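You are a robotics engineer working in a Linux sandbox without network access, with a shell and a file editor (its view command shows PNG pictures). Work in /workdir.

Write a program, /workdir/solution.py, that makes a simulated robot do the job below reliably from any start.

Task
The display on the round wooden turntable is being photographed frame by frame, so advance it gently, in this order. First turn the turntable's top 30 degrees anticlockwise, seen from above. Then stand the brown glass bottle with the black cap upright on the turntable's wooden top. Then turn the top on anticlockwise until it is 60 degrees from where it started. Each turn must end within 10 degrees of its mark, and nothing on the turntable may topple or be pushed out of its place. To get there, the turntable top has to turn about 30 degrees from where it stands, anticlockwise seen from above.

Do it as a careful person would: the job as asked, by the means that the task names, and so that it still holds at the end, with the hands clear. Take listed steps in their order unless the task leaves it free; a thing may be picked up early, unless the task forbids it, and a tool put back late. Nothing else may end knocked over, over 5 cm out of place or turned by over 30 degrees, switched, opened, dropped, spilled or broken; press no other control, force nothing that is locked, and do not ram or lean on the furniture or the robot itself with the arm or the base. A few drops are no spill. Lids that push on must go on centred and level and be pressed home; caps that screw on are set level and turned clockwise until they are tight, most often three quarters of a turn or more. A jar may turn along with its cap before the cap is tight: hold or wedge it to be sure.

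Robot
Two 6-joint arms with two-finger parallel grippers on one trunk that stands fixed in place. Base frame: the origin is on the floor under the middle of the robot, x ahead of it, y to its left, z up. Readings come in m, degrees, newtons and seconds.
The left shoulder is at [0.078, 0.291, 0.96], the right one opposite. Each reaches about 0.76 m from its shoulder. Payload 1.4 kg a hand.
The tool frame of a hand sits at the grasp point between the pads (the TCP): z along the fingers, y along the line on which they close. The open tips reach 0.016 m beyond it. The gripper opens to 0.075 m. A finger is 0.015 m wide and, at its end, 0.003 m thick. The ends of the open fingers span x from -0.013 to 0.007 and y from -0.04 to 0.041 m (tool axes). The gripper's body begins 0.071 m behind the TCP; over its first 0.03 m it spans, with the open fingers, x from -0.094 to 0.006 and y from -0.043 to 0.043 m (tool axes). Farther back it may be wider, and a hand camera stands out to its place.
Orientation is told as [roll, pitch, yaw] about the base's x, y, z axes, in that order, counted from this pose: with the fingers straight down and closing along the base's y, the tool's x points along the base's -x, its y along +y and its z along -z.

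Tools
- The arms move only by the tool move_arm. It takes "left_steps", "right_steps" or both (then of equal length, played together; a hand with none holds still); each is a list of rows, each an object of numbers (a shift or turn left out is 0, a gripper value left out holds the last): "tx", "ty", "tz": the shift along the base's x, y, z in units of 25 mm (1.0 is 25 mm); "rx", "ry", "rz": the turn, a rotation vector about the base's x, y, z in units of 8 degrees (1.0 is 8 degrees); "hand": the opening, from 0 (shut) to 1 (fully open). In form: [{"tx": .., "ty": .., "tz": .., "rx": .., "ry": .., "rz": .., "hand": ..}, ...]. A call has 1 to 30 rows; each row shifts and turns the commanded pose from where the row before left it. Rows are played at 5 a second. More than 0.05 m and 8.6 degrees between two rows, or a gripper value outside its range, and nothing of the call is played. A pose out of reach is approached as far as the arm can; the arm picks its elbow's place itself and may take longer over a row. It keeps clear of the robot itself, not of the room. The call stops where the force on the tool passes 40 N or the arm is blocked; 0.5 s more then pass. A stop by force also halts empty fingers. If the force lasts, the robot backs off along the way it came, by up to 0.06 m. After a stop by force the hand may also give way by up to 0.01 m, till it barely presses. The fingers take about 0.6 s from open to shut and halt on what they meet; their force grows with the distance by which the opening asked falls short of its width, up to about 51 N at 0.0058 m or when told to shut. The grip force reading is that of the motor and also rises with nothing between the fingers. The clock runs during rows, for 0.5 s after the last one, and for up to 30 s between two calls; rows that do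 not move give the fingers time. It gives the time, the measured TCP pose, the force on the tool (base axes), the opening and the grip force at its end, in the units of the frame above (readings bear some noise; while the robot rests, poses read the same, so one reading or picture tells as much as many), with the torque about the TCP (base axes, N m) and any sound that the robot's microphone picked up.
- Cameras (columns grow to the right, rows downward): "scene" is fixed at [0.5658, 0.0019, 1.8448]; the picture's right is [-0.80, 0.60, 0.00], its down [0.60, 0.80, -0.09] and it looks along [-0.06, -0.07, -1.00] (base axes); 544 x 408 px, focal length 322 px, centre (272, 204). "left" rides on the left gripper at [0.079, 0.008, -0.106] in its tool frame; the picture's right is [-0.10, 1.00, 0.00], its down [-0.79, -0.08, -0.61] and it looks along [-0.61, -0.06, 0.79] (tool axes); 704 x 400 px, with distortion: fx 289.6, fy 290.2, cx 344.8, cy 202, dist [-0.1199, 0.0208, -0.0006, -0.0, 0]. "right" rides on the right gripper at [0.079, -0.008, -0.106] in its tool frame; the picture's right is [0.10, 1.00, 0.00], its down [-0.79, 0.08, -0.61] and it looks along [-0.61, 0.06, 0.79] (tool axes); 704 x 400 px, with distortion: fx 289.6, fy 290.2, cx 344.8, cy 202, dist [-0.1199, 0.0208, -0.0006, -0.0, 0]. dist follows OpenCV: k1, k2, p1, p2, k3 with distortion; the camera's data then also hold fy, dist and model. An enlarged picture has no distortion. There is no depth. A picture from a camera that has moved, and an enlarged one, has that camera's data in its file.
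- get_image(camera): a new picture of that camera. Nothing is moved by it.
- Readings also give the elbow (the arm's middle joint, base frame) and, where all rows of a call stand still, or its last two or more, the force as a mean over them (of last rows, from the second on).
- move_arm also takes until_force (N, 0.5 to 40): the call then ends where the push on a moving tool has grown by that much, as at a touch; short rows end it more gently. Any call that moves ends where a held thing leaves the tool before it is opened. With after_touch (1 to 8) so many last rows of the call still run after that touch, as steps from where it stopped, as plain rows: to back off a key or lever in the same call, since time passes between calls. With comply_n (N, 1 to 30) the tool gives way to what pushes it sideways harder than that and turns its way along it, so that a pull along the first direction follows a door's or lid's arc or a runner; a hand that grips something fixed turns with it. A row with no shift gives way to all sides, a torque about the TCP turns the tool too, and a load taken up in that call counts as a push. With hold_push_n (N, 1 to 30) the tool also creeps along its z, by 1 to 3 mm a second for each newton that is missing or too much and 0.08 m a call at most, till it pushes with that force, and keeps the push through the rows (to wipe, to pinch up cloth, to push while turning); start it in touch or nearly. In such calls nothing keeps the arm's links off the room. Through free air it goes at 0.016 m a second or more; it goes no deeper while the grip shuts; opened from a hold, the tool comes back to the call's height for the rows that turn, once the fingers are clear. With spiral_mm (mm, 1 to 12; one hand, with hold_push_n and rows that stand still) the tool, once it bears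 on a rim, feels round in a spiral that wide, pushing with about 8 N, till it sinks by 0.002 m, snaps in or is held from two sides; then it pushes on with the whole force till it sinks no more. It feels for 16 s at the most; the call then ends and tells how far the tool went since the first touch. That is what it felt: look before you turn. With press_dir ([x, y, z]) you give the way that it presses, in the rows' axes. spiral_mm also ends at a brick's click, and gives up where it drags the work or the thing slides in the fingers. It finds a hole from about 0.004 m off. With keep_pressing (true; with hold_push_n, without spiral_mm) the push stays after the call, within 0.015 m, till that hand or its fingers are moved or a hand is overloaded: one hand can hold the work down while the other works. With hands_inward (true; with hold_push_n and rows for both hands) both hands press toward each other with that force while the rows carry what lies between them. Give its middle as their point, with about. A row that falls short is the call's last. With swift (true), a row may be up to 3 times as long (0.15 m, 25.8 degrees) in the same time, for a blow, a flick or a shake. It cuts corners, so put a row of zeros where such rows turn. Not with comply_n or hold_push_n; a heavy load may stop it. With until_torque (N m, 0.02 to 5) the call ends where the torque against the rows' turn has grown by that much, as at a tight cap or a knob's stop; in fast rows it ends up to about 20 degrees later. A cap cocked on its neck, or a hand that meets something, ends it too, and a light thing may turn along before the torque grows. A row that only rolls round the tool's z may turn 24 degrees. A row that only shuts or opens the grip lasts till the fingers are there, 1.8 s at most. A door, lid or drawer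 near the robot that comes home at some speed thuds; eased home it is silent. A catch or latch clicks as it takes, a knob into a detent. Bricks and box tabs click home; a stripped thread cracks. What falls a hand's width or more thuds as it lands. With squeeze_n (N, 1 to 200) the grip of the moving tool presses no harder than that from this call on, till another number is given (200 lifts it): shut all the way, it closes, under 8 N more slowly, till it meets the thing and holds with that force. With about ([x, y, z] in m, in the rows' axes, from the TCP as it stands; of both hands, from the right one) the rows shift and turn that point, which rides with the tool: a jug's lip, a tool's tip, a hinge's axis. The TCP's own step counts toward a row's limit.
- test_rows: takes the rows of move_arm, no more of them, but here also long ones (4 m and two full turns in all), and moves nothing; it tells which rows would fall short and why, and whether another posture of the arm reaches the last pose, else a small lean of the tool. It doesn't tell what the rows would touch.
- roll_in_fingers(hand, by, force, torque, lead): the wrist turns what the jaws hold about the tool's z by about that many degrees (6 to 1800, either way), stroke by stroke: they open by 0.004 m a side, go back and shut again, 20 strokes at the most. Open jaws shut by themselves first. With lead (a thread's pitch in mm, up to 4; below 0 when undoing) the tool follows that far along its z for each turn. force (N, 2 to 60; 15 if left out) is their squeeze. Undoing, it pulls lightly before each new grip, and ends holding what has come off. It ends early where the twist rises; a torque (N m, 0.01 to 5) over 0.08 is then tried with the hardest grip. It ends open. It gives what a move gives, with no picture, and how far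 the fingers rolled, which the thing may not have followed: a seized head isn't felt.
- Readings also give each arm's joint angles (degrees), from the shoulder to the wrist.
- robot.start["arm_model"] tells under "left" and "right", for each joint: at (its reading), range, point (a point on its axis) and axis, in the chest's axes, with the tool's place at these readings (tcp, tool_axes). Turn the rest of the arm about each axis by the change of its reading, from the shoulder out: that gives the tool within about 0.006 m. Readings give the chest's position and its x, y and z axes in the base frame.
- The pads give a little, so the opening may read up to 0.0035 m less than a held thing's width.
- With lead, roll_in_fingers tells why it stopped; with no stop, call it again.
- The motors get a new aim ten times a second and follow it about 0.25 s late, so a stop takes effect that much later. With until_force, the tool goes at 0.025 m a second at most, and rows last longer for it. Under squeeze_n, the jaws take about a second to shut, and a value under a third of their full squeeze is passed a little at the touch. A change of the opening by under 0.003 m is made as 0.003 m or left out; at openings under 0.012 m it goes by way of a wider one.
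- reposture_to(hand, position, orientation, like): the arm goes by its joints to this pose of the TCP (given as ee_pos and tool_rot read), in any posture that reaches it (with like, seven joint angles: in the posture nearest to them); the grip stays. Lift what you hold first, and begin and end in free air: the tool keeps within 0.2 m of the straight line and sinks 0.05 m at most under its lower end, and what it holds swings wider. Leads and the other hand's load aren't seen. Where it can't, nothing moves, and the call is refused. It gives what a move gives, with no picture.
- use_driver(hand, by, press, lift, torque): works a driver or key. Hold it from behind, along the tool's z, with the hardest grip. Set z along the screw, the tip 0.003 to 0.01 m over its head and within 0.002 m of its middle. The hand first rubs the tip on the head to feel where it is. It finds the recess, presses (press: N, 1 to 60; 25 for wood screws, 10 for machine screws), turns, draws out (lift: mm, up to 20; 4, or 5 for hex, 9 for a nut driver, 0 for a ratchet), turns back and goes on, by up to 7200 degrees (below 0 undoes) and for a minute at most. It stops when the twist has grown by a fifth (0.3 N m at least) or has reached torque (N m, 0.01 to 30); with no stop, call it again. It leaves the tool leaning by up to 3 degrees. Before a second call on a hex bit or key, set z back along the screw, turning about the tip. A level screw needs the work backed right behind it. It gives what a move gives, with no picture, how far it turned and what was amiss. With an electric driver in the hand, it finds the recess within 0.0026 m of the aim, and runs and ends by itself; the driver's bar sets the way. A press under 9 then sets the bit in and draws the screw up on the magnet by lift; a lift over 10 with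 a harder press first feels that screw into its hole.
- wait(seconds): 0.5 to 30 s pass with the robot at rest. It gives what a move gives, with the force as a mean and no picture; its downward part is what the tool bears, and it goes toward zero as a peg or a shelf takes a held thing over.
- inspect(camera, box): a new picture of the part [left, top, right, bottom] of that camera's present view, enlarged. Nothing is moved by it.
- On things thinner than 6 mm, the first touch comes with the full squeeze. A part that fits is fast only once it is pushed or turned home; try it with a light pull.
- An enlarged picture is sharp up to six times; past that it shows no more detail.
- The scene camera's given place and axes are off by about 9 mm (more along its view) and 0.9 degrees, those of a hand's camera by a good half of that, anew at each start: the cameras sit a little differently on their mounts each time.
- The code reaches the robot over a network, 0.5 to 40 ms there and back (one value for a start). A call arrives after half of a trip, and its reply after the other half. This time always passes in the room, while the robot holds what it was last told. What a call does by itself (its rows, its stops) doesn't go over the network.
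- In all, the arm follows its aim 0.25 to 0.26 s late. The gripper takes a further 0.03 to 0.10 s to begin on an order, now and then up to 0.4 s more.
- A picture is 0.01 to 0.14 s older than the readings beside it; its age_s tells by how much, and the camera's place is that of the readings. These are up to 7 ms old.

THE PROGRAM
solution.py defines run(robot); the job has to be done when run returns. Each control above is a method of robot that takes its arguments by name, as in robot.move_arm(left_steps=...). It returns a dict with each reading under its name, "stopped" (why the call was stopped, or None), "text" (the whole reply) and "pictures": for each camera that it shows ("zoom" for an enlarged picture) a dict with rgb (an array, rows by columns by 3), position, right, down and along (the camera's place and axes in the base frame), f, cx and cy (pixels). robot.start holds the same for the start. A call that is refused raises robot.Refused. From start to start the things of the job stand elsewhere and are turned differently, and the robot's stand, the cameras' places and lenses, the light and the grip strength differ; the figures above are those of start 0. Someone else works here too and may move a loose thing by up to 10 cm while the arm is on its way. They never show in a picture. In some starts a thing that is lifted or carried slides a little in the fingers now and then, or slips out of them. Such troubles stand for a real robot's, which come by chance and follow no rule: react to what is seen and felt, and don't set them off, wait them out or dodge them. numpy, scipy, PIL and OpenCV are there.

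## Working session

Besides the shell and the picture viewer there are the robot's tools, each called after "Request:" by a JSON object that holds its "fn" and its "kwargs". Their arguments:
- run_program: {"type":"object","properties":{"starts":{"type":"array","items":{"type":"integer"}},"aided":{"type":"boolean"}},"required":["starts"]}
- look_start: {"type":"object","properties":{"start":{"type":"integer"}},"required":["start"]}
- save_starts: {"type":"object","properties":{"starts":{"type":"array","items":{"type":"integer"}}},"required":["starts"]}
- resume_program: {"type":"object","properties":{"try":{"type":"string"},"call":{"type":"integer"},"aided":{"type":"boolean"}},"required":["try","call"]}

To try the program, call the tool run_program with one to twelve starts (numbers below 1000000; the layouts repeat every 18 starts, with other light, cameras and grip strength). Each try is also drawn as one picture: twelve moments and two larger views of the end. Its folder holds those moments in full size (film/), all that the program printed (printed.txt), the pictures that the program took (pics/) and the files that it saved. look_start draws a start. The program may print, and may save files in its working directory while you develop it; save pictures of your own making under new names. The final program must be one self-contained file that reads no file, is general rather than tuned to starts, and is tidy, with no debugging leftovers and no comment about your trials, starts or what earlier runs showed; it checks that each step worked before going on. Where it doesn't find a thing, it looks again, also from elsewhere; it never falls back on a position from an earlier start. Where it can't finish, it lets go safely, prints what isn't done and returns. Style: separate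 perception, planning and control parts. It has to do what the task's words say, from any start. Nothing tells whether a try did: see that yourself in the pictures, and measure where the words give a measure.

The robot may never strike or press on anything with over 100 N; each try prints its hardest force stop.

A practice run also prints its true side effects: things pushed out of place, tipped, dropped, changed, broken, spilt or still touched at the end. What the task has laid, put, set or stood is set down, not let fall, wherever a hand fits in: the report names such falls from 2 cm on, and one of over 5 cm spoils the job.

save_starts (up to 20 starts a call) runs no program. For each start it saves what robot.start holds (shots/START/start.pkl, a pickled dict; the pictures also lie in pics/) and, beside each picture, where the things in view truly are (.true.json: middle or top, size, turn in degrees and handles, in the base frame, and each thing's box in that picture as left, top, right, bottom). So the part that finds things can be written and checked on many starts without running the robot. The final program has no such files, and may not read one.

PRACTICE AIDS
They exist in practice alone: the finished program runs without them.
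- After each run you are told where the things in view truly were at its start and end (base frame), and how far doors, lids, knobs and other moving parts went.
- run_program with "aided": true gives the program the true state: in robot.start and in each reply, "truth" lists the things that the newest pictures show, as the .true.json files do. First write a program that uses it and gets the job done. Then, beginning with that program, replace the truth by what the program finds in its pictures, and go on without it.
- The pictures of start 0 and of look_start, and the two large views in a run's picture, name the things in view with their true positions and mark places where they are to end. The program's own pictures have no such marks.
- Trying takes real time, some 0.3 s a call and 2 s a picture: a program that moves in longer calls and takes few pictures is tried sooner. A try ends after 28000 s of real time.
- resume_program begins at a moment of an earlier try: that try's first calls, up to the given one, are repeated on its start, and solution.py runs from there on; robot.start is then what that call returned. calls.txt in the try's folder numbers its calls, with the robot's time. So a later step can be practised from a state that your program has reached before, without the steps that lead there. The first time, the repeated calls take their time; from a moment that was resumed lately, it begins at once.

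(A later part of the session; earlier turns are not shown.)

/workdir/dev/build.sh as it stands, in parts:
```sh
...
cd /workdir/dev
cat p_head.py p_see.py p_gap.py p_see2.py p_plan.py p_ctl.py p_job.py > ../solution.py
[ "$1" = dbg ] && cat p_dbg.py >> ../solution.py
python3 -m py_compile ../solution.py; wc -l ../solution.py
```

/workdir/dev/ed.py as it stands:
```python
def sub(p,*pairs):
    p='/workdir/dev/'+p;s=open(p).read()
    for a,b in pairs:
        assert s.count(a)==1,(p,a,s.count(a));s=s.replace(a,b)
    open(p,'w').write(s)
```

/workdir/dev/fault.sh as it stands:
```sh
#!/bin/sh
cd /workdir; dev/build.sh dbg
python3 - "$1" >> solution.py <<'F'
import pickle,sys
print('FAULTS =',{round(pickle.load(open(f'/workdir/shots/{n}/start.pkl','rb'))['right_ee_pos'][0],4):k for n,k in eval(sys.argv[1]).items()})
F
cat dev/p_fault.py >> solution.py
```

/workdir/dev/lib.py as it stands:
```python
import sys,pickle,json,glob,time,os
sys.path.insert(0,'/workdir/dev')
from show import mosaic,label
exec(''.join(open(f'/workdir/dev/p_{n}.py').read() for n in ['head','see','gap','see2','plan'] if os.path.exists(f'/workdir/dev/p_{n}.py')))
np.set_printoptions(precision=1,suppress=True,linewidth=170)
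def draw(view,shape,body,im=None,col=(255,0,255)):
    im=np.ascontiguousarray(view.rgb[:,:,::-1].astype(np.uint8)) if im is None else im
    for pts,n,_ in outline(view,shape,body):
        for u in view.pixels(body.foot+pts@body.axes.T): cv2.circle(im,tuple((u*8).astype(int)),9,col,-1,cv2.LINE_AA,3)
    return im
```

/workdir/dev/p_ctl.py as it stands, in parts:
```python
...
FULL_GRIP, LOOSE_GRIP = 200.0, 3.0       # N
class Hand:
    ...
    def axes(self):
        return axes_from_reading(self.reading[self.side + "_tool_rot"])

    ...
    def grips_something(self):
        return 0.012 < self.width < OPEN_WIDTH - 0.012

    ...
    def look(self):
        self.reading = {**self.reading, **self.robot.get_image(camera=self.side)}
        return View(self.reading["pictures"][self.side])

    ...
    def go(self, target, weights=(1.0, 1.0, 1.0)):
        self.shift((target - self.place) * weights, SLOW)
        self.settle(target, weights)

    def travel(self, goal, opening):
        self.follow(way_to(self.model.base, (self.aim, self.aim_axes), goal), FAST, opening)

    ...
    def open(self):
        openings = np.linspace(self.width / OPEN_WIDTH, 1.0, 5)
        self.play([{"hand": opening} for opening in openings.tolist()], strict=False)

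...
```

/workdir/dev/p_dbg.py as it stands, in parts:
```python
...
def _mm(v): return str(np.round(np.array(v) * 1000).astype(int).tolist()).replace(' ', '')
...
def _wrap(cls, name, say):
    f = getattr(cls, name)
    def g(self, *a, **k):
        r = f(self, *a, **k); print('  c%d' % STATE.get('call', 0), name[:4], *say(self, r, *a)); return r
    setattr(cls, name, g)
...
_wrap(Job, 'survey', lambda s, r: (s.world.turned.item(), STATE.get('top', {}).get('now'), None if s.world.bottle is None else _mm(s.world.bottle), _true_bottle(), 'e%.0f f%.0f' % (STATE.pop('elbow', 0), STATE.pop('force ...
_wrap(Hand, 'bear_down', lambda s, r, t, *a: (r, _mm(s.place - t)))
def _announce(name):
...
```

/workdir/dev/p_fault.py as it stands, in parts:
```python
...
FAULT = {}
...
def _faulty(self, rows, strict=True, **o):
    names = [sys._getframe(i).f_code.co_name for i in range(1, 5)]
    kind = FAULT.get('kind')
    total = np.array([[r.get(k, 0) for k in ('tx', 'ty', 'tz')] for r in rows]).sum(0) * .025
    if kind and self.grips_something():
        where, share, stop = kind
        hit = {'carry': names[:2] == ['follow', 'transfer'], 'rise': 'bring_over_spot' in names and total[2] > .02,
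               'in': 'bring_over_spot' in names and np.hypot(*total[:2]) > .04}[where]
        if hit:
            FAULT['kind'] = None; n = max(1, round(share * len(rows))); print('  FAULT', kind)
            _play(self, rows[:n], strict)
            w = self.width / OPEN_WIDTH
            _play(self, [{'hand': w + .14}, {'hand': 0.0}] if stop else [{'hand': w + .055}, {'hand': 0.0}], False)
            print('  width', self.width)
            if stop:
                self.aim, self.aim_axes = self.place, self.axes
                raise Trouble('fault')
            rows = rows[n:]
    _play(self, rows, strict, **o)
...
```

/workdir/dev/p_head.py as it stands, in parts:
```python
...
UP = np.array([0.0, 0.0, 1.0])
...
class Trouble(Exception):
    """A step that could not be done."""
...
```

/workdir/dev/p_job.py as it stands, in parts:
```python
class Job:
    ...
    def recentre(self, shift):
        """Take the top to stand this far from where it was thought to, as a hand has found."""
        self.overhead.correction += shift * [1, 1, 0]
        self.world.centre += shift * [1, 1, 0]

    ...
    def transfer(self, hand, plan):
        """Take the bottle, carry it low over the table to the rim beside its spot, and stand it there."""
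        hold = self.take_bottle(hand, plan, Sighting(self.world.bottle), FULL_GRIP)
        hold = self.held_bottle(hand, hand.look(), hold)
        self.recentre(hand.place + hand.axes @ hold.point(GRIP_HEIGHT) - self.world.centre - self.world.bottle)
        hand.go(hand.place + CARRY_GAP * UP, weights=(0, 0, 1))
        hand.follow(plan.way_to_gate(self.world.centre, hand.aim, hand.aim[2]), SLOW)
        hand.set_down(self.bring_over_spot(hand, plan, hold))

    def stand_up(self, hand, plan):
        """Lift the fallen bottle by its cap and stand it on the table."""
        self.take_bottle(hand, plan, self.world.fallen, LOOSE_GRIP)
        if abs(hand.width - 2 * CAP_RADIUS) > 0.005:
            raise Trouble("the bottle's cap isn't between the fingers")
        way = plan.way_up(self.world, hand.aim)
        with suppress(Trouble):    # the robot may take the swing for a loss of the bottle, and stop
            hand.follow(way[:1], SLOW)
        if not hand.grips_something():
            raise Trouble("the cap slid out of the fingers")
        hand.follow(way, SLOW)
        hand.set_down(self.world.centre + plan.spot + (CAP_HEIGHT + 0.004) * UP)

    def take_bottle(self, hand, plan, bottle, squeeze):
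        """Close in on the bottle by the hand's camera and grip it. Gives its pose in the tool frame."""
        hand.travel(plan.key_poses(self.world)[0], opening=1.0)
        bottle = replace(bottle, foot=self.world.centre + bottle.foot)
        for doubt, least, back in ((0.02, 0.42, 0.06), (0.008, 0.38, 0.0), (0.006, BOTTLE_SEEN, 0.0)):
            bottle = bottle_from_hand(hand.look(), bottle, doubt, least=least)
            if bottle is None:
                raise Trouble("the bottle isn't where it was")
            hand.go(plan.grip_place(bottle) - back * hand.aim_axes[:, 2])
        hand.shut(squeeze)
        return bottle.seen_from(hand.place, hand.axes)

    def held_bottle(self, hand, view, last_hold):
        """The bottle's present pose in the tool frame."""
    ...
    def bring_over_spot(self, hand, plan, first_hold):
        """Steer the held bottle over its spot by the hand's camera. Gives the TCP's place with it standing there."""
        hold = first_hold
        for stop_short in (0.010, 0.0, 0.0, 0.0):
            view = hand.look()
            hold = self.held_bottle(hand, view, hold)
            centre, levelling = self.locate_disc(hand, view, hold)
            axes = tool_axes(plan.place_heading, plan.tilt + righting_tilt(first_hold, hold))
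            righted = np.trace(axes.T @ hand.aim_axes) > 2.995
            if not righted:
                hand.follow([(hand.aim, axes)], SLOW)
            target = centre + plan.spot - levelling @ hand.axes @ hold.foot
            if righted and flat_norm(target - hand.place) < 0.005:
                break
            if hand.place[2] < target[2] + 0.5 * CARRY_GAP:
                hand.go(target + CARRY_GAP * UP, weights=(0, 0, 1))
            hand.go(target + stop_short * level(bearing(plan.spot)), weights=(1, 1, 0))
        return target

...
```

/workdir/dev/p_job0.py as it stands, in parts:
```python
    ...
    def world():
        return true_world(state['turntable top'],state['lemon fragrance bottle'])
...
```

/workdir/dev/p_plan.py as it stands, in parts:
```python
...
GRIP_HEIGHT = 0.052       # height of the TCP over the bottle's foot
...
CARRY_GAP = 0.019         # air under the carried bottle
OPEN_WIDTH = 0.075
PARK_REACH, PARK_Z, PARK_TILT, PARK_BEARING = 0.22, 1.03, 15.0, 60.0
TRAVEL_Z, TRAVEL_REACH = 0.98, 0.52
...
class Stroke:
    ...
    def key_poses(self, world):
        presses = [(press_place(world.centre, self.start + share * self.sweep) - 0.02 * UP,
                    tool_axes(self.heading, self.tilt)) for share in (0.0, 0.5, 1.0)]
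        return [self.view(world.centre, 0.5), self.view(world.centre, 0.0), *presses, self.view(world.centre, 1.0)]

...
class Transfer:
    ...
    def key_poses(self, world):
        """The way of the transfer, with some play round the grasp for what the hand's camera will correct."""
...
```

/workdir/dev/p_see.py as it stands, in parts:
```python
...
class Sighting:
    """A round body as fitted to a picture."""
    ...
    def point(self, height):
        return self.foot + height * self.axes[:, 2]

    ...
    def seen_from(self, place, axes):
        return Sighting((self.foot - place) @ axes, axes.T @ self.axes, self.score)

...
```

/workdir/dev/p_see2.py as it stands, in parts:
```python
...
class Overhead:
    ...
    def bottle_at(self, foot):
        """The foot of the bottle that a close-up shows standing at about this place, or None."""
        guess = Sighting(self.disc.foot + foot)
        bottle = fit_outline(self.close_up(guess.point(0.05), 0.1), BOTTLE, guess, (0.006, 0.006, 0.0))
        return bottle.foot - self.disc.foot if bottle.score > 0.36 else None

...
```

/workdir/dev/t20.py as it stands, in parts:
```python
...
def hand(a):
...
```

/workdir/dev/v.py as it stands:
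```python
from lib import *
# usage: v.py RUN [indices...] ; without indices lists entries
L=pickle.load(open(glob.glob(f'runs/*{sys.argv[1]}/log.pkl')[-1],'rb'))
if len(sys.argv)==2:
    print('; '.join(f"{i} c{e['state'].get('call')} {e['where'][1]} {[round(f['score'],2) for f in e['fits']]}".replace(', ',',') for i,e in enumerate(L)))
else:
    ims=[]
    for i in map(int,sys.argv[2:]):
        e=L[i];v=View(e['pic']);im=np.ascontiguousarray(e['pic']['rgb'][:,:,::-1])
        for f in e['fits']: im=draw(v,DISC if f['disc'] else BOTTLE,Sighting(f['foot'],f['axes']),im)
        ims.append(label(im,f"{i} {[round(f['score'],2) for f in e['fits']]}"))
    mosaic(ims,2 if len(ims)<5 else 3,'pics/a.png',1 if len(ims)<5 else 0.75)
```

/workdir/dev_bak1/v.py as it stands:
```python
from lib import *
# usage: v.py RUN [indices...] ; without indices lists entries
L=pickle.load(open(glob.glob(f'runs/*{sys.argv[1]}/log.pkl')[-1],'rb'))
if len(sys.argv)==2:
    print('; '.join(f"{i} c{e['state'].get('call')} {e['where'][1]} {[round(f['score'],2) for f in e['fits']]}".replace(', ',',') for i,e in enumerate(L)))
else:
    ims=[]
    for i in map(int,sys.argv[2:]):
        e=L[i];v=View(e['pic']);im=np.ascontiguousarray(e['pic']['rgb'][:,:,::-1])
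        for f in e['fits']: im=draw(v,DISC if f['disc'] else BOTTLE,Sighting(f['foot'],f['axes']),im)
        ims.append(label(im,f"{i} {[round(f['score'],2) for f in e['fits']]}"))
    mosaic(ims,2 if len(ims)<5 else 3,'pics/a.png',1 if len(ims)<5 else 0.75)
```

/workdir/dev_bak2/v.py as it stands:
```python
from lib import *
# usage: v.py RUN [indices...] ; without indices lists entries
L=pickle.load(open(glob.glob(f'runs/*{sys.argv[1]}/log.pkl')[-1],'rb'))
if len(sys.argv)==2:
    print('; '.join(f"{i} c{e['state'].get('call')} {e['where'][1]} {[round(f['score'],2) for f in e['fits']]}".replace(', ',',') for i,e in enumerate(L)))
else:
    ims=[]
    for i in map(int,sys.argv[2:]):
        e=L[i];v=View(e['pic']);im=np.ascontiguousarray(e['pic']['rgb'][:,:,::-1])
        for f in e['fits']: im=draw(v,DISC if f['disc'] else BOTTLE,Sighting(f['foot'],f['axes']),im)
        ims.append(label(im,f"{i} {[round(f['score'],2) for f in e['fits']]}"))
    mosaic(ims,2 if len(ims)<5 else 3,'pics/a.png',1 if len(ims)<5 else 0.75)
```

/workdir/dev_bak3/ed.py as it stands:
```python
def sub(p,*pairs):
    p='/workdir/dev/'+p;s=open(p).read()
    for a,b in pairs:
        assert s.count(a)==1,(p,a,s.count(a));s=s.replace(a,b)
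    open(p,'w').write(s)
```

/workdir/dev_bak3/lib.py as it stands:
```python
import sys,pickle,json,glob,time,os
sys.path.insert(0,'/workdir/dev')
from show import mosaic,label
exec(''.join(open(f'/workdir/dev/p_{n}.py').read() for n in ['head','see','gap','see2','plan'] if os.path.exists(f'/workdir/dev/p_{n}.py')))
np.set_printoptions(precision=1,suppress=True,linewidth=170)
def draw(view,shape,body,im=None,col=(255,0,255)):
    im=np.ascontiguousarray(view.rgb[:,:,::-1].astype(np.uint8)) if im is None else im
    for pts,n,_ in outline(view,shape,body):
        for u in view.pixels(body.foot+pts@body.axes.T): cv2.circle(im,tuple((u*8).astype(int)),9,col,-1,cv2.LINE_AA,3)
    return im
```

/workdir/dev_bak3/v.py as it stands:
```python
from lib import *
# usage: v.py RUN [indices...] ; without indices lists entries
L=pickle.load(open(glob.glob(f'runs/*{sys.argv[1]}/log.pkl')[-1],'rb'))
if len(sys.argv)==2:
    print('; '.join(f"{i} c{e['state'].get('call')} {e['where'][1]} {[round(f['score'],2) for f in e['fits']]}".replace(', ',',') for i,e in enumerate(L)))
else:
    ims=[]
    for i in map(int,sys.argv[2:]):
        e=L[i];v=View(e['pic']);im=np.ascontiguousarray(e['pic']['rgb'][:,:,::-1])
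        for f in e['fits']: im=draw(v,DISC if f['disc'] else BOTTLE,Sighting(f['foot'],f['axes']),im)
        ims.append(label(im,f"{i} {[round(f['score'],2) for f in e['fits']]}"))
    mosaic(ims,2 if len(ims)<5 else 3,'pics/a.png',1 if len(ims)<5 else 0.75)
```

Request:
{"fn": "run_program", "kwargs": {"starts": [2,3,8,6], "aided": true}}

```text
start 2: the program ran to its end; ended at 220 s after 141 calls; force stops 0; side effects: none; picture: runs/032_start2/film.png
truly, at the start (base frame, m): turntable top middle [0.712, -0.069, 0.767], turned to 155.0 degrees (shut 0.0, open 360.0); lemon fragrance bottle middle [0.457, -0.021, 0.79], turned 130.0 degrees; wooden turntable top [0.712, -0.069, 0.776], turned -25.0 degrees; fragrance bottle cap middle [0.457, -0.021, 0.836], turned 130.0 degrees; dropper cap middle [0.614, -0.06, 0.855], turned -67.0 degrees; probe cover middle [0.459, 0.349, 0.942], turned 170.0 degrees; number four scale tare button middle [0.389, -0.373, 0.761], slid to -0.0 (shut 0.0, open 0.001); candle wick middle [0.473, 0.26, 0.805], turned 112.0 degrees; dye bottle middle [0.614, -0.06, 0.82], turned -67.0 degrees; glass measuring jug middle [0.468, 0.263, 0.811], turned -14.0 degrees; number two thermometer middle [0.478, 0.287, 0.852], turned 170.0 degrees; dropper cap middle [0.675, -0.15, 0.855], turned -39.0 degrees; number four scale middle [0.457, -0.405, 0.75], turned -90.0 degrees; number four scale power button middle [0.389, -0.438, 0.761], slid to -0.0 (shut 0.0, open 0.001); wax leaf middle [0.671, -0.088, 0.815], turned 145.0 degrees; wax succulent middle [0.671, -0.058, 0.819], turned -116.0 degrees
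truly, at the end (base frame, m): turntable top middle [0.712, -0.069, 0.767], turned to 216.8 degrees (shut 0.0, open 360.0); lemon fragrance bottle middle [0.572, -0.148, 0.826], turned 141.0 degrees; probe cover middle [0.459, 0.349, 0.942], turned 170.0 degrees; number two scale tare button middle [0.38, 0.484, 0.761], slid to -0.0 (shut 0.0, open 0.001); number two scale power button middle [0.378, 0.419, 0.761], slid to -0.0 (shut 0.0, open 0.001); number four scale power button middle [0.389, -0.438, 0.761], slid to -0.0 (shut 0.0, open 0.001); rose candle middle [0.385, 0.655, 0.786], turned -155.0 degrees; number four scale tare button middle [0.389, -0.373, 0.761], slid to -0.0 (shut 0.0, open 0.001); checked cloth middle [0.219, -0.565, 0.682], its own corners [[0.302, -0.698, 0.587], [0.294, -0.422, 0.589], [0.199, -0.444, 0.552], [0.214, -0.696, 0.557]], 24% lying open; number four thermometer middle [0.495, -0.614, 0.851], turned -38.0 degrees; number two scale middle [0.447, 0.449, 0.75], turned -92.0 degrees; glass measuring jug middle [0.46, -0.611, 0.811], turned 54.0 degrees; candle wick middle [0.465, -0.602, 0.798], turned 123.0 degrees; number four scale middle [0.457, -0.405, 0.75], turned -90.0 degrees; probe cover middle [0.546, -0.653, 0.941], turned -38.0 degrees; tealight middle [0.45, 0.63, 0.751], turned 180.0 degrees
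truly, parts that move: turntable top turns from 0 (shut) to 360 (open) degrees: 155 at the start, 155 to 216.8 on the way, 216.8 at the end; number four scale tare button slides from 0 (shut) to 1 (open) mm: -0 at the start, -0 to -0 on the way, -0 at the end; number four scale power button slides from 0 (shut) to 1 (open) mm: -0 at the start, -0 to -0 on the way, -0 at the end; number two scale tare button slides from 0 (shut) to 1 (open) mm: -0 at the start, -0 to -0 on the way, -0 at the end; number two scale power button slides from 0 (shut) to 1 (open) mm: -0 at the start, -0 to -0 on the way, -0 at the end; spray trigger turns from 0 (shut) to 22 (open) degrees: -0 at the start, -0 to -0 on the way, -0 at the end
  c6 surv 0.0 155.0 [-253,49,-36] [-255,48,23]0 e104 f3
   right 205.0 30.0 1.3 35.0 1.0
  c15 bear True [0,0,0]
  c24 surv 31.0 185.9 [-253,49,-36] [-255,48,23]0 e70 f9
   right 45.0 32.9 8.5 177 9.1
  FAULT ('rise', 1, 1)
  width 0.0
This step is begun anew: fault
  c55 surv 31.0 185.9 None [-327,-23,-4]91 e102 f7
   right 26.6 30.0 -176 2.3
  c73 MOVED [0.471, -0.076, 0.808] [0.471, -0.076, 0.795] [0.1695, 0.4928, 1.0309] [0.4682, -0.0791, 0.8545]
  c74 MOVED [0.471, -0.076, 0.795] [0.457, -0.084, 0.795] [0.1695, 0.4928, 1.0309] [0.4677, -0.0791, 0.8422]
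  c75 bear True [-4,-2,2]
  c76 MOVED [0.462, -0.081, 0.8] [0.466, -0.082, 0.79] [0.1695, 0.4927, 1.0309] [0.4602, -0.0826, 0.8479]
  c82 surv 31.0 185.9 [-244,-11,-36] [-246,-13,23]0 e77 f11
   right 45.0 -1.8 10.3 177 9.1
  c116 bear True [-6,-4,-5]
  c123 surv 31.0 185.9 [-161,6,0] [-161,4,59]0 e72 f13
   right 220.0 29.0 9.1 35.0 3.6
  c132 bear True [-8,-3,-1]
  c141 surv 62.0 216.8 [-140,-77,0] [-140,-79,59]0 e53 f12
Done: the top stands at 62.0 degrees with the bottle on it.

start 3: the program ran to its end; ended at 217 s after 132 calls; force stops 0; side effects: none; picture: runs/032_start3/film.png
truly, at the start (base frame, m): turntable top middle [0.712, -0.019, 0.767], turned to 155.0 degrees (shut 0.0, open 360.0); lemon fragrance bottle middle [0.481, 0.036, 0.79], turned 35.0 degrees; wooden turntable top [0.712, -0.019, 0.776], turned -25.0 degrees; probe cover middle [0.459, 0.399, 0.942], turned 170.0 degrees; candle wick middle [0.473, 0.31, 0.805], turned 112.0 degrees; fragrance bottle cap middle [0.481, 0.036, 0.836], turned 35.0 degrees; number two thermometer middle [0.478, 0.337, 0.852], turned 170.0 degrees; glass measuring jug middle [0.468, 0.313, 0.811], turned -14.0 degrees; number two cork trivet middle [0.496, 0.321, 0.745], turned -80.0 degrees; number two scale power button middle [0.378, 0.469, 0.761], slid to -0.0 (shut 0.0, open 0.001); dropper cap middle [0.659, 0.084, 0.855], turned -130.0 degrees; dropper cap middle [0.614, -0.01, 0.855], turned -67.0 degrees; laminated work mat middle [0.492, 0.42, 0.74], turned -90.0 degrees; dye bottle middle [0.659, 0.084, 0.82], turned -130.0 degrees; number four scale tare button middle [0.389, -0.323, 0.761], slid to -0.0 (shut 0.0, open 0.001); dye bottle middle [0.614, -0.01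, 0.82], turned -67.0 degrees
truly, at the end (base frame, m): turntable top middle [0.712, -0.019, 0.767], turned to 215.6 degrees (shut 0.0, open 360.0); lemon fragrance bottle middle [0.58, -0.099, 0.826], turned 38.0 degrees; wooden turntable top [0.712, -0.019, 0.776], turned 36.0 degrees; probe cover middle [0.459, 0.399, 0.942], turned 170.0 degrees; number two scale power button middle [0.378, 0.469, 0.761], slid to -0.0 (shut 0.0, open 0.001); number two scale tare button middle [0.38, 0.534, 0.761], slid to -0.0 (shut 0.0, open 0.001); checked cloth middle [0.219, -0.515, 0.682], its own corners [[0.302, -0.648, 0.587], [0.294, -0.372, 0.589], [0.199, -0.394, 0.552], [0.214, -0.646, 0.557]], 24% lying open; number four scale power button middle [0.389, -0.388, 0.761], slid to -0.0 (shut 0.0, open 0.001); number four thermometer middle [0.495, -0.564, 0.851], turned -38.0 degrees; glass measuring jug middle [0.46, -0.561, 0.811], turned 54.0 degrees; candle wick middle [0.465, -0.552, 0.798], turned 123.0 degrees; number two scale middle [0.447, 0.499, 0.75], turned -92.0 degrees; rose candle middle [0.385, 0.705, 0.786], turned -155.0 degrees; number four scale tare button middle [0.389, -0.323, 0.761], slid to -0.0 (shut 0.0, open 0.001); probe cover middle [0.546, -0.603, 0.941], turned -38.0 degrees; glass measuring jug middle [0.468, 0.313, 0.811], turned -14.0 degrees
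truly, parts that move: turntable top turns from 0 (shut) to 360 (open) degrees: 155 at the start, 155 to 215.6 on the way, 215.6 at the end; number two scale power button slides from 0 (shut) to 1 (open) mm: -0 at the start, -0 to -0 on the way, -0 at the end; number four scale tare button slides from 0 (shut) to 1 (open) mm: -0 at the start, -0 to -0 on the way, -0 at the end; number two scale tare button slides from 0 (shut) to 1 (open) mm: -0 at the start, -0 to -0 on the way, -0 at the end; number four scale power button slides from 0 (shut) to 1 (open) mm: -0 at the start, -0 to -0 on the way, -0 at the end; spray trigger turns from 0 (shut) to 22 (open) degrees: -0 at the start, -0 to -0 on the way, -0 at the end
  c5 surv 0.0 155.0 [-227,57,-36] [-231,55,23]0 e105 f4
   right 205.0 30.0 7.4 35.0 1.0
  c14 bear True [7,2,3]
  c22 surv 29.0 183.9 [-227,56,-36] [-231,55,23]0 e70 f11
   right 45.0 23.0 -1.4 180 8.0
  FAULT ('in', 0.5, 1)
  width 0.0
This step is begun anew: fault
  c51 surv 29.0 184.0 None [-279,-6,-4]91 e90 f8
   right -1.3 30.0 -179 2.6
  c67 stopped in row 9 (right hand): the held thing left the tool; the commanded pose is now the measured one
  c68 MOVED [0.476, -0.038, 0.808] [0.478, -0.034, 0.794] [0.169, 0.4907, 1.033] [0.4543, -0.0481, 0.8575]
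  c71 bear True [5,2,5]
  c72 MOVED [0.477, -0.035, 0.794] [0.49, -0.036, 0.79] [0.169, 0.4907, 1.033] [0.4632, -0.0452, 0.8462]
  c79 surv 29.0 184.1 [-220,-15,-36] [-222,-17,23]0 e68 f10
   right 45.0 -1.1 -3.2 180 7.7
  c110 bear True [3,1,-4]
  c117 surv 30.0 185.2 [-151,-1,0] [-154,-2,59]0 e73 f12
   left 120.0 30.0 -12.6 35.0 2.9
  c124 bear True [1,-2,0]
  c132 surv 60.5 215.6 [-129,-78,0] [-132,-80,59]0 e55 f14
Done: the top stands at 60.5 degrees with the bottle on it.

start 8: the program ran to its end; ended at 253 s after 146 calls; force stops 0; side effects: none; picture: runs/032_start8/film.png
truly, at the start (base frame, m): turntable top middle [0.762, -0.069, 0.767], turned to 155.0 degrees (shut 0.0, open 360.0); lemon fragrance bottle middle [0.529, 0.053, 0.79], turned -52.0 degrees; wooden turntable top [0.762, -0.069, 0.776], turned -25.0 degrees; fragrance bottle cap middle [0.529, 0.053, 0.836], turned -52.0 degrees; number four scale power button middle [0.439, -0.438, 0.761], slid to -0.0 (shut 0.0, open 0.001); number four scale tare button middle [0.439, -0.373, 0.761], slid to -0.0 (shut 0.0, open 0.001); probe cover middle [0.509, 0.349, 0.942], turned 170.0 degrees; candle wick middle [0.523, 0.26, 0.805], turned 112.0 degrees; glass measuring jug middle [0.518, 0.263, 0.811], turned -14.0 degrees; number two thermometer middle [0.528, 0.287, 0.852], turned 170.0 degrees; checked cloth middle [0.269, -0.565, 0.682], its own corners [[0.352, -0.698, 0.587], [0.344, -0.422, 0.589], [0.249, -0.444, 0.552], [0.264, -0.696, 0.557]], 24% lying open; number four thermometer middle [0.545, -0.614, 0.851], turned -38.0 degrees; number four scale middle [0.507, -0.405, 0.75], turned -90.0 degrees; glass measuring jug middle [0.51, -0.611,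 0.811], turned 54.0 degrees; laminated work mat middle [0.525, -0.493, 0.74], turned -91.0 degrees; number two cork trivet middle [0.546, 0.271, 0.745], turned -80.0 degrees
truly, at the end (base frame, m): turntable top middle [0.762, -0.069, 0.767], turned to 215.5 degrees (shut 0.0, open 360.0); lemon fragrance bottle middle [0.622, -0.143, 0.826], turned 114.0 degrees; wooden turntable top [0.762, -0.069, 0.776], turned 35.0 degrees; number two scale tare button middle [0.43, 0.484, 0.761], slid to -0.0 (shut 0.0, open 0.001); checked cloth middle [0.269, -0.565, 0.682], its own corners [[0.352, -0.698, 0.587], [0.344, -0.422, 0.589], [0.249, -0.444, 0.552], [0.264, -0.696, 0.557]], 24% lying open; probe cover middle [0.509, 0.349, 0.942], turned 170.0 degrees; number two scale power button middle [0.428, 0.419, 0.761], slid to -0.0 (shut 0.0, open 0.001); number four scale power button middle [0.439, -0.438, 0.761], slid to -0.0 (shut 0.0, open 0.001); number four scale tare button middle [0.439, -0.373, 0.761], slid to -0.0 (shut 0.0, open 0.001); number four thermometer middle [0.545, -0.614, 0.851], turned -38.0 degrees; glass measuring jug middle [0.51, -0.611, 0.811], turned 54.0 degrees; number two scale middle [0.497, 0.449, 0.75], turned -92.0 degrees; number four scale middle [0.507, -0.405, 0.75], turned -90.0 degrees
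truly, parts that move: turntable top turns from 0 (shut) to 360 (open) degrees: 155 at the start, 155 to 215.5 on the way, 215.5 at the end; number four scale power button slides from 0 (shut) to 1 (open) mm: -0 at the start, -0 to -0 on the way, -0 at the end; number four scale tare button slides from 0 (shut) to 1 (open) mm: -0 at the start, -0 to -0 on the way, -0 at the end; number two scale tare button slides from 0 (shut) to 1 (open) mm: -0 at the start, -0 to -0 on the way, -0 at the end; number two scale power button slides from 0 (shut) to 1 (open) mm: -0 at the start, -0 to -0 on the way, -0 at the end; spray trigger turns from 0 (shut) to 22 (open) degrees: -0 at the start, -0 to -0 on the way, -0 at the end
  c5 surv 0.0 155.0 [-231,123,-36] [-233,122,23]0 e105 f4
   right 200.0 30.0 3.2 35.0 2.0
  c13 bear True [3,1,-1]
  c21 surv 33.0 188.0 [-231,123,-36] [-233,122,23]0 e50 f11
   right 45.0 36.8 42.5 -138 14.3
  FAULT ('in', 0.4, 1)
  width 0.0
This step is begun anew: fault
  c50 surv 33.0 188.0 None [-257,-101,-4]91 e76 f13
   right 8.8 30.0 -159 2.4
  c65 bear True [4,2,-2]
  c66 MOVED [0.541, -0.149, 0.798] [0.557, -0.149, 0.79] [0.1702, 0.4925, 1.0308] [0.5261, -0.1495, 0.8415]
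  c72 surv 33.0 188.0 [-204,-78,-36] [-205,-80,23]0 e68 f10
   right 45.0 3.2 8.6 180 17.8
  c103 bear True [1,2,-2]
  c110 surv 32.0 186.9 [-157,3,0] [-158,2,59]0 e64 f14
   right 210.0 14.0 3.0 35.0 7.8
  c119 bear True [4,2,-2]
  c127 surv 47.0 202.0 [-152,-38,0] [-153,-40,59]0 e48 f14
   right 165.0 13.0 5.5 35.0 9.0
  c137 bear True [3,1,0]
  c146 surv 60.5 215.5 [-139,-72,0] [-140,-74,59]0 e44 f13
Done: the top stands at 60.5 degrees with the bottle on it.

start 6: the program ran to its end; ended at 172 s after 104 calls; force stops 0; side effects: none; picture: runs/032_start6/film.png
truly, at the start (base frame, m): turntable top middle [0.712, -0.019, 0.767], turned to 155.0 degrees (shut 0.0, open 360.0); lemon fragrance bottle middle [0.434, 0.136, 0.79], turned 14.0 degrees; wooden turntable top [0.712, -0.019, 0.776], turned -25.0 degrees; fragrance bottle cap middle [0.434, 0.136, 0.836], turned 14.0 degrees; probe cover middle [0.459, 0.399, 0.942], turned 170.0 degrees; number four scale power button middle [0.389, -0.388, 0.761], slid to -0.0 (shut 0.0, open 0.001); glass measuring jug middle [0.468, 0.313, 0.811], turned -14.0 degrees; number two thermometer middle [0.478, 0.337, 0.852], turned 170.0 degrees; candle wick middle [0.473, 0.31, 0.805], turned 112.0 degrees; number four scale tare button middle [0.389, -0.323, 0.761], slid to -0.0 (shut 0.0, open 0.001); glass measuring jug middle [0.46, -0.561, 0.811], turned 54.0 degrees; number four scale middle [0.457, -0.355, 0.75], turned -90.0 degrees; laminated work mat middle [0.475, -0.443, 0.74], turned -91.0 degrees; number two cork trivet middle [0.496, 0.321, 0.745], turned -80.0 degrees; checked cloth middle [0.219, -0.515, 0.682], its own corners [[0.302, -0.648, 0.587], [0.294, -0.372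, 0.589], [0.199, -0.394, 0.552], [0.214, -0.646, 0.557]], 24% lying open; number four cork trivet middle [0.478, -0.535, 0.745], turned 20.0 degrees
truly, at the end (base frame, m): turntable top middle [0.712, -0.019, 0.767], turned to 212.9 degrees (shut 0.0, open 360.0); lemon fragrance bottle middle [0.561, -0.098, 0.826], turned 25.0 degrees; wooden turntable top [0.712, -0.019, 0.776], turned 33.0 degrees; probe cover middle [0.459, 0.399, 0.942], turned 170.0 degrees; number two scale power button middle [0.378, 0.469, 0.761], slid to -0.0 (shut 0.0, open 0.001); number two scale tare button middle [0.38, 0.534, 0.761], slid to -0.0 (shut 0.0, open 0.001); checked cloth middle [0.219, -0.515, 0.682], its own corners [[0.302, -0.648, 0.587], [0.294, -0.372, 0.589], [0.199, -0.394, 0.552], [0.214, -0.646, 0.557]], 24% lying open; number four scale power button middle [0.389, -0.388, 0.761], slid to -0.0 (shut 0.0, open 0.001); number four thermometer middle [0.495, -0.564, 0.851], turned -38.0 degrees; glass measuring jug middle [0.46, -0.561, 0.811], turned 54.0 degrees; candle wick middle [0.465, -0.552, 0.798], turned 123.0 degrees; number four scale tare button middle [0.389, -0.323, 0.761], slid to -0.0 (shut 0.0, open 0.001); number two scale middle [0.447, 0.499, 0.75], turned -92.0 degrees; rose candle middle [0.385, 0.705, 0.786], turned -155.0 degrees; probe cover middle [0.546, -0.603, 0.941], turned -38.0 degrees; number four cork trivet middle [0.478, -0.535, 0.745], turned 20.0 degrees
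truly, parts that move: turntable top turns from 0 (shut) to 360 (open) degrees: 155 at the start, 155 to 212.9 on the way, 212.9 at the end; number four scale power button slides from 0 (shut) to 1 (open) mm: -0 at the start, -0 to -0 on the way, -0 at the end; number four scale tare button slides from 0 (shut) to 1 (open) mm: -0 at the start, -0 to -0 on the way, -0 at the end; number two scale power button slides from 0 (shut) to 1 (open) mm: -0 at the start, -0 to -0 on the way, -0 at the end; number two scale tare button slides from 0 (shut) to 1 (open) mm: -0 at the start, -0 to -0 on the way, -0 at the end; spray trigger turns from 0 (shut) to 22 (open) degrees: -0 at the start, -0 to -0 on the way, -0 at the end
  c5 surv 0.0 155.0 [-276,154,-36] [-278,155,23]0 e104 f5
   right 205.0 30.0 7.2 35.0 1.0
  c13 bear True [7,2,7]
  c21 surv 31.0 185.9 [-276,153,-36] [-278,155,23]0 e64 f10
   right 45.0 33.1 14.1 177 11.9
  FAULT ('in', 0.3, 1)
  width 0.0
This step is begun anew: fault
  c52 surv 31.0 185.9 [-231,13,-36] [-233,13,23]0 e75 f11
   right 45.0 5.2 -0.4 180 8.4
This step is begun anew: the bottle's body isn't between the fingers
  c81 bear True [-3,1,-34]
  c88 surv 28.5 183.3 [-168,6,0] [-170,6,59]0 e70 f10
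   left 125.0 31.5 -11.6 35.0 3.3
  c96 bear True [2,-2,-2]
  c104 surv 58.0 212.9 [-149,-78,0] [-151,-79,59]0 e69 f11
Done: the top stands at 58.0 degrees with the bottle on it.
```

```bash
cd /workdir; cat runs/032_start6/holds.txt; python3 dev/v.py 032_start6; python3 - <<'E'
import pickle
L=pickle.load(open('runs/032_start6/log.pkl','rb'))
for i,e in enumerate(L):
    s=e['state']
    if 60<s['call']<84: print(i,s['call'],e['where'][2],s['right_gripper_width'],s['right_ee_pos'],s['right_tool_rot'],s['bottle']['centre'],s['bottle']['tilt'])
E
```

```text
39 0.0438 [4,-1,-4] -37.8 -0.4 0.44 [-277,153,23]0 [-264,166,28]
43 0.0438 [2,-1,0] -41.5 -0.6 0.53 [-258,12,53]2 [-240,17,55]
69 0.0434 [-1,-1,1] -43.7 1.1 0.49 [-233,11,23]0 [-216,13,23]
73 0.0445 [19,3,12] -39.2 -0.3 0.44 [-238,2,23]1 [-223,2,49]
0 c3 survey [0.8,0.34,0.21,0.17]; 1 c4 close_up [0.92,0.84,0.25,0.17,0.35]; 2 c5 close_up [0.74]; 3 c8 look [0.13,0.9,0.9,0.9,0.9,0.89,0.9]; 4 c9 close_up [0.74]; 5 c19 survey [0.8,0.33,0.2,0.17]; 6 c20 close_up [0.92,0.84,0.3,0.17,0.38]; 7 c21 close_up [0.74]; 8 c25 look [0.63]; 9 c29 look [0.59]; 10 c34 look [0.5]; 11 c39 look [0.44]; 12 c43 look [0.53,0.51,0.52,0.51,0.53,0.51,0.52]; 13 c50 survey [0.77,0.34,0.2,0.17]; 14 c51 close_up [0.93,0.76,0.3,0.17,0.38]; 15 c52 close_up [0.6]; 16 c55 look [0.66]; 17 c60 look [0.64]; 18 c66 look [0.5]; 19 c69 look [0.49]; 20 c73 look [0.44,0.55,0.55,0.55,0.55,0.59,0.56]; 21 c77 look []; 22 c86 survey [0.73,0.33,0.19,0.17]; 23 c87 close_up [0.87,0.73,0.3,0.17,0.38]; 24 c88 close_up [0.62]; 25 c91 look [0.59,0.91,0.67,0.92,0.92,0.92,0.67]; 26 c102 survey [0.74,0.33,0.2,0.17]; 27 c103 close_up [0.85,0.73,0.3,0.17,0.37]; 28 c104 close_up [0.63]
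18 66 take_bottle 0.075 [0.4943, -0.0054, 0.7883] [0.7, -46.1, 4.2] [0.479, -0.006, 0.79] 0
19 69 transfer 0.0434 [0.4959, -0.006, 0.7902] [0.4, -45.8, 4.7] [0.479, -0.008, 0.79] 0
20 73 bring_over_spot 0.0445 [0.4893, -0.0173, 0.8161] [-0.7, -44.5, 0.7] [0.474, -0.017, 0.79] 1
21 77 bring_over_spot 0.0243 [0.5618, -0.0165, 0.8884] [-0.1, -45.3, -0.4] [0.542, -0.015, 0.86] 1
```

```bash
cd /workdir/dev; python3 - <<'E'
from ed import sub
sub('p_job.py',
("""        return bottle.seen_from(hand.place, hand.axes)

    def bring_over_spot""","""        if (hand.place - bottle.foot) @ bottle.axes[:, 2] > GRIP_HEIGHT + MOST_SLIDE:
            raise Trouble("the bottle has slid down in the fingers")
        return bottle.seen_from(hand.place, hand.axes)

    def bring_over_spot"""),
("""                hand.go(target + CARRY_GAP * UP, weights=(0, 0, 1))
            hand.go(target + stop""","""                hand.go(target + CARRY_GAP * UP, weights=(0, 0, 1))
                hold = self.held_bottle(hand, hand.look(), hold)
            hand.go(target + stop"""))
sub('p_plan.py',("""OPEN_WIDTH = 0.075
""","""MOST_SLIDE = 0.012        # farther down in the fingers, it would be held by its shoulder
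OPEN_WIDTH = 0.075
"""))
E
cd ..; python3 - <<'E'
import glob,re,numpy as np
H=[]
for f in sorted(glob.glob('runs/0[23]*/holds.txt')):
    v=[]
    for l in open(f):
        m=re.match(r'(\d+) ([\d.]+) \[(-?\d+),(-?\d+),(-?\d+)\] (-?[\d.]+) ',l)
        x,y,z,t=map(float,m.groups()[2:]); t=np.radians(t); a=np.array([np.sin(t),0,-np.cos(t)])
        v.append(round(-np.array([x,y,z])@a))
    print(f[5:-10],v,end='; ')
E
dev/fault.sh "{6:('in',.3,1)}"
```

```text
020_start14 [-1, 0, -1, -1]; 020_start15 [1, -1, 0, -1]; 020_start16 [0, -2, -1, -2]; 020_start17 [5, 3, 5, 5]; 020_start2 [-1, 1, 1, 1]; 021_start108 [-3, -3, -3, -3]; 021_start109 [-1, 0, -1, -1]; 021_start110 [-1, 0, -1, -1]; 021_start111 [-1, 0, -1, -1]; 021_start112 [1, 1, 2, 1]; 021_start113 [-1, -1, -1, -1, 0]; 022_start0 [0, 4, 3, 2]; 022_start112 [1, 1, 1, 1]; 022_start13 [3, 3, 3, 2]; 022_start5 [-1, 1, 2, 3, 3]; 022_start8 [0, 1, 0, 0]; 025_start109 [-1, -1, -2, -2]; 025_start112 [1, 1, 2, 1]; 025_start13 [-1, -2, -1, -2]; 025_start5 [1, 1, 2, 2]; 026_start109 [-1, -1, -2, -2]; 027_start27 [-2, -2, 1, 2]; 027_start45 [6, 4, 4, 5]; 027_start9 [-5, -3, -3, -1]; 028_start0 [-1, 1, 1, 2, 2]; 028_start2 [1, 2]; 028_start3 [3, 1]; 028_start7 [1, 1]; 029_start114 [-2, 1, -1, 1]; 029_start115 [2, 1, 2, 3]; 029_start116 [-1, 0, 2, 1]; 029_start117 [-2, -2, 0, 2]; 029_start118 [0, 1, 0, 1]; 029_start119 [1, 0, 1, 0]; 032_start2 [-1, -1, 4, 1, 1, 3, 3]; 032_start3 [1, 3, 2, 3, 3, 2]; 032_start6 [-1, 1, 0, 21]; 032_start8 [0, 1, 0, 0, 0, 0]; 1325 ../solution.py
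```

Request:
{"fn": "run_program", "kwargs": {"starts": [6], "aided": true}}

```text
start 6: the program ran to its end; ended at 185 s after 113 calls; force stops 0; side effects: none; picture: runs/033_start6/film.png
truly, at the start (base frame, m): turntable top middle [0.712, -0.019, 0.767], turned to 155.0 degrees (shut 0.0, open 360.0); lemon fragrance bottle middle [0.434, 0.136, 0.79], turned 14.0 degrees; wooden turntable top [0.712, -0.019, 0.776], turned -25.0 degrees; fragrance bottle cap middle [0.434, 0.136, 0.836], turned 14.0 degrees; probe cover middle [0.459, 0.399, 0.942], turned 170.0 degrees; number four scale power button middle [0.389, -0.388, 0.761], slid to -0.0 (shut 0.0, open 0.001); glass measuring jug middle [0.468, 0.313, 0.811], turned -14.0 degrees; number two thermometer middle [0.478, 0.337, 0.852], turned 170.0 degrees; candle wick middle [0.473, 0.31, 0.805], turned 112.0 degrees; number four scale tare button middle [0.389, -0.323, 0.761], slid to -0.0 (shut 0.0, open 0.001); glass measuring jug middle [0.46, -0.561, 0.811], turned 54.0 degrees; number four scale middle [0.457, -0.355, 0.75], turned -90.0 degrees; laminated work mat middle [0.475, -0.443, 0.74], turned -91.0 degrees; number two cork trivet middle [0.496, 0.321, 0.745], turned -80.0 degrees; checked cloth middle [0.219, -0.515, 0.682], its own corners [[0.302, -0.648, 0.587], [0.294, -0.372, 0.589], [0.199, -0.394, 0.552], [0.214, -0.646, 0.557]], 24% lying open; number four cork trivet middle [0.478, -0.535, 0.745], turned 20.0 degrees
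truly, at the end (base frame, m): turntable top middle [0.712, -0.019, 0.767], turned to 213.4 degrees (shut 0.0, open 360.0); lemon fragrance bottle middle [0.57, -0.089, 0.826], turned -13.0 degrees; probe cover middle [0.459, 0.399, 0.942], turned 170.0 degrees; number two scale power button middle [0.378, 0.469, 0.761], slid to -0.0 (shut 0.0, open 0.001); number two scale tare button middle [0.38, 0.534, 0.761], slid to -0.0 (shut 0.0, open 0.001); checked cloth middle [0.219, -0.515, 0.682], its own corners [[0.302, -0.648, 0.587], [0.294, -0.372, 0.589], [0.199, -0.394, 0.552], [0.214, -0.646, 0.557]], 24% lying open; number four scale power button middle [0.389, -0.388, 0.761], slid to -0.0 (shut 0.0, open 0.001); number four thermometer middle [0.495, -0.564, 0.851], turned -38.0 degrees; glass measuring jug middle [0.46, -0.561, 0.811], turned 54.0 degrees; candle wick middle [0.465, -0.552, 0.798], turned 123.0 degrees; number four scale tare button middle [0.389, -0.323, 0.761], slid to -0.0 (shut 0.0, open 0.001); number two scale middle [0.447, 0.499, 0.75], turned -92.0 degrees; rose candle middle [0.385, 0.705, 0.786], turned -155.0 degrees; probe cover middle [0.546, -0.603, 0.941], turned -38.0 degrees; number four scale middle [0.457, -0.355, 0.75], turned -90.0 degrees; number four cork trivet middle [0.478, -0.535, 0.745], turned 20.0 degrees
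truly, parts that move: turntable top turns from 0 (shut) to 360 (open) degrees: 155 at the start, 155 to 213.4 on the way, 213.4 at the end; number four scale power button slides from 0 (shut) to 1 (open) mm: -0 at the start, -0 to -0 on the way, -0 at the end; number four scale tare button slides from 0 (shut) to 1 (open) mm: -0 at the start, -0 to -0 on the way, -0 at the end; number two scale power button slides from 0 (shut) to 1 (open) mm: -0 at the start, -0 to -0 on the way, -0 at the end; number two scale tare button slides from 0 (shut) to 1 (open) mm: -0 at the start, -0 to -0 on the way, -0 at the end; spray trigger turns from 0 (shut) to 22 (open) degrees: -0 at the start, -0 to -0 on the way, -0 at the end
  c5 surv 0.0 155.0 [-276,154,-36] [-278,155,23]0 e104 f5
   right 205.0 30.0 7.2 35.0 1.0
  c13 bear True [8,3,7]
  c21 surv 31.0 186.0 [-276,154,-36] [-278,155,23]0 e63 f9
   right 45.0 48.1 14.1 177 12.1
  FAULT ('in', 0.3, 1)
  width 0.0
This step is begun anew: fault
  c55 surv 31.0 186.0 [-227,18,-36] [-229,18,23]0 e77 f9
   right 45.0 20.6 -0.2 180 8.6
  c89 bear True [0,1,-4]
  c96 surv 30.5 185.5 [-156,5,0] [-158,5,59]0 e70 f11
   left 125.0 29.5 -11.3 35.0 3.3
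  c105 bear True [3,-1,-2]
  c113 surv 58.5 213.4 [-140,-69,0] [-142,-70,59]0 e69 f12
Done: the top stands at 58.5 degrees with the bottle on it.
```

```bash
cd /workdir/dev; python3 - <<'E'
from ed import sub
sub('p_job.py',
("""        hold = self.take_bottle(hand, plan, Sighting(self.world.bottle), FULL_GRIP)
        hold = self.held_bottle(hand, hand.look(), hold)
        self.recentre(hand.place + hand.axes @ hold.point(GRIP_HEIGHT) - self.world.centre - self.world.bottle)
""","""        hand.travel(plan.key_poses(self.world)[0], opening=1.0)
        foot = self.overhead.bottle_at(self.world.bottle)
        hold = self.take_bottle(hand, plan, Sighting(self.world.bottle), FULL_GRIP)
        hold = self.held_bottle(hand, hand.look(), hold)
        if foot is not None:
            self.recentre(hand.place + hand.axes @ hold.point(GRIP_HEIGHT) - self.world.centre - foot)
"""),
("""        self.take_bottle(hand, plan, self.world.fallen, LOOSE_GRIP)
""","""        hand.travel(plan.key_poses(self.world)[0], opening=1.0)
        self.take_bottle(hand, plan, self.world.fallen, LOOSE_GRIP)
"""),
("""        hand.travel(plan.key_poses(self.world)[0], opening=1.0)
        bottle = replace(""","""        bottle = replace("""))
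sub('p_dbg.py',("_wrap(Hand, 'bear_down'","_wrap(Job, 'recentre', lambda s, r, v: (_mm(v[:2]),))\n_wrap(Hand, 'bear_down'"))
s=open('p_fault.py').read()
s=s.replace("if kind and self.grips_something():","if kind and kind[0] != 'moved' and self.grips_something():")
s+='''
_plan_transfers = plan_transfers
def plan_transfers(world, arms):
    kind = FAULT.get('kind')
    if kind and kind[0] == 'moved':
        world.bottle = world.bottle + [kind[1], kind[2], 0]; FAULT['kind'] = None; print('  FAULT', kind)
    return _plan_transfers(world, arms)
'''
open('p_fault.py','w').write(s)
E
cd ..; dev/fault.sh "{20:('moved',-.03,.0),21:('moved',-.02,.035),22:('moved',.0,-.08),23:('carry',.6,0),24:('rise',.5,0)}"
```

```text
1329 ../solution.py
```

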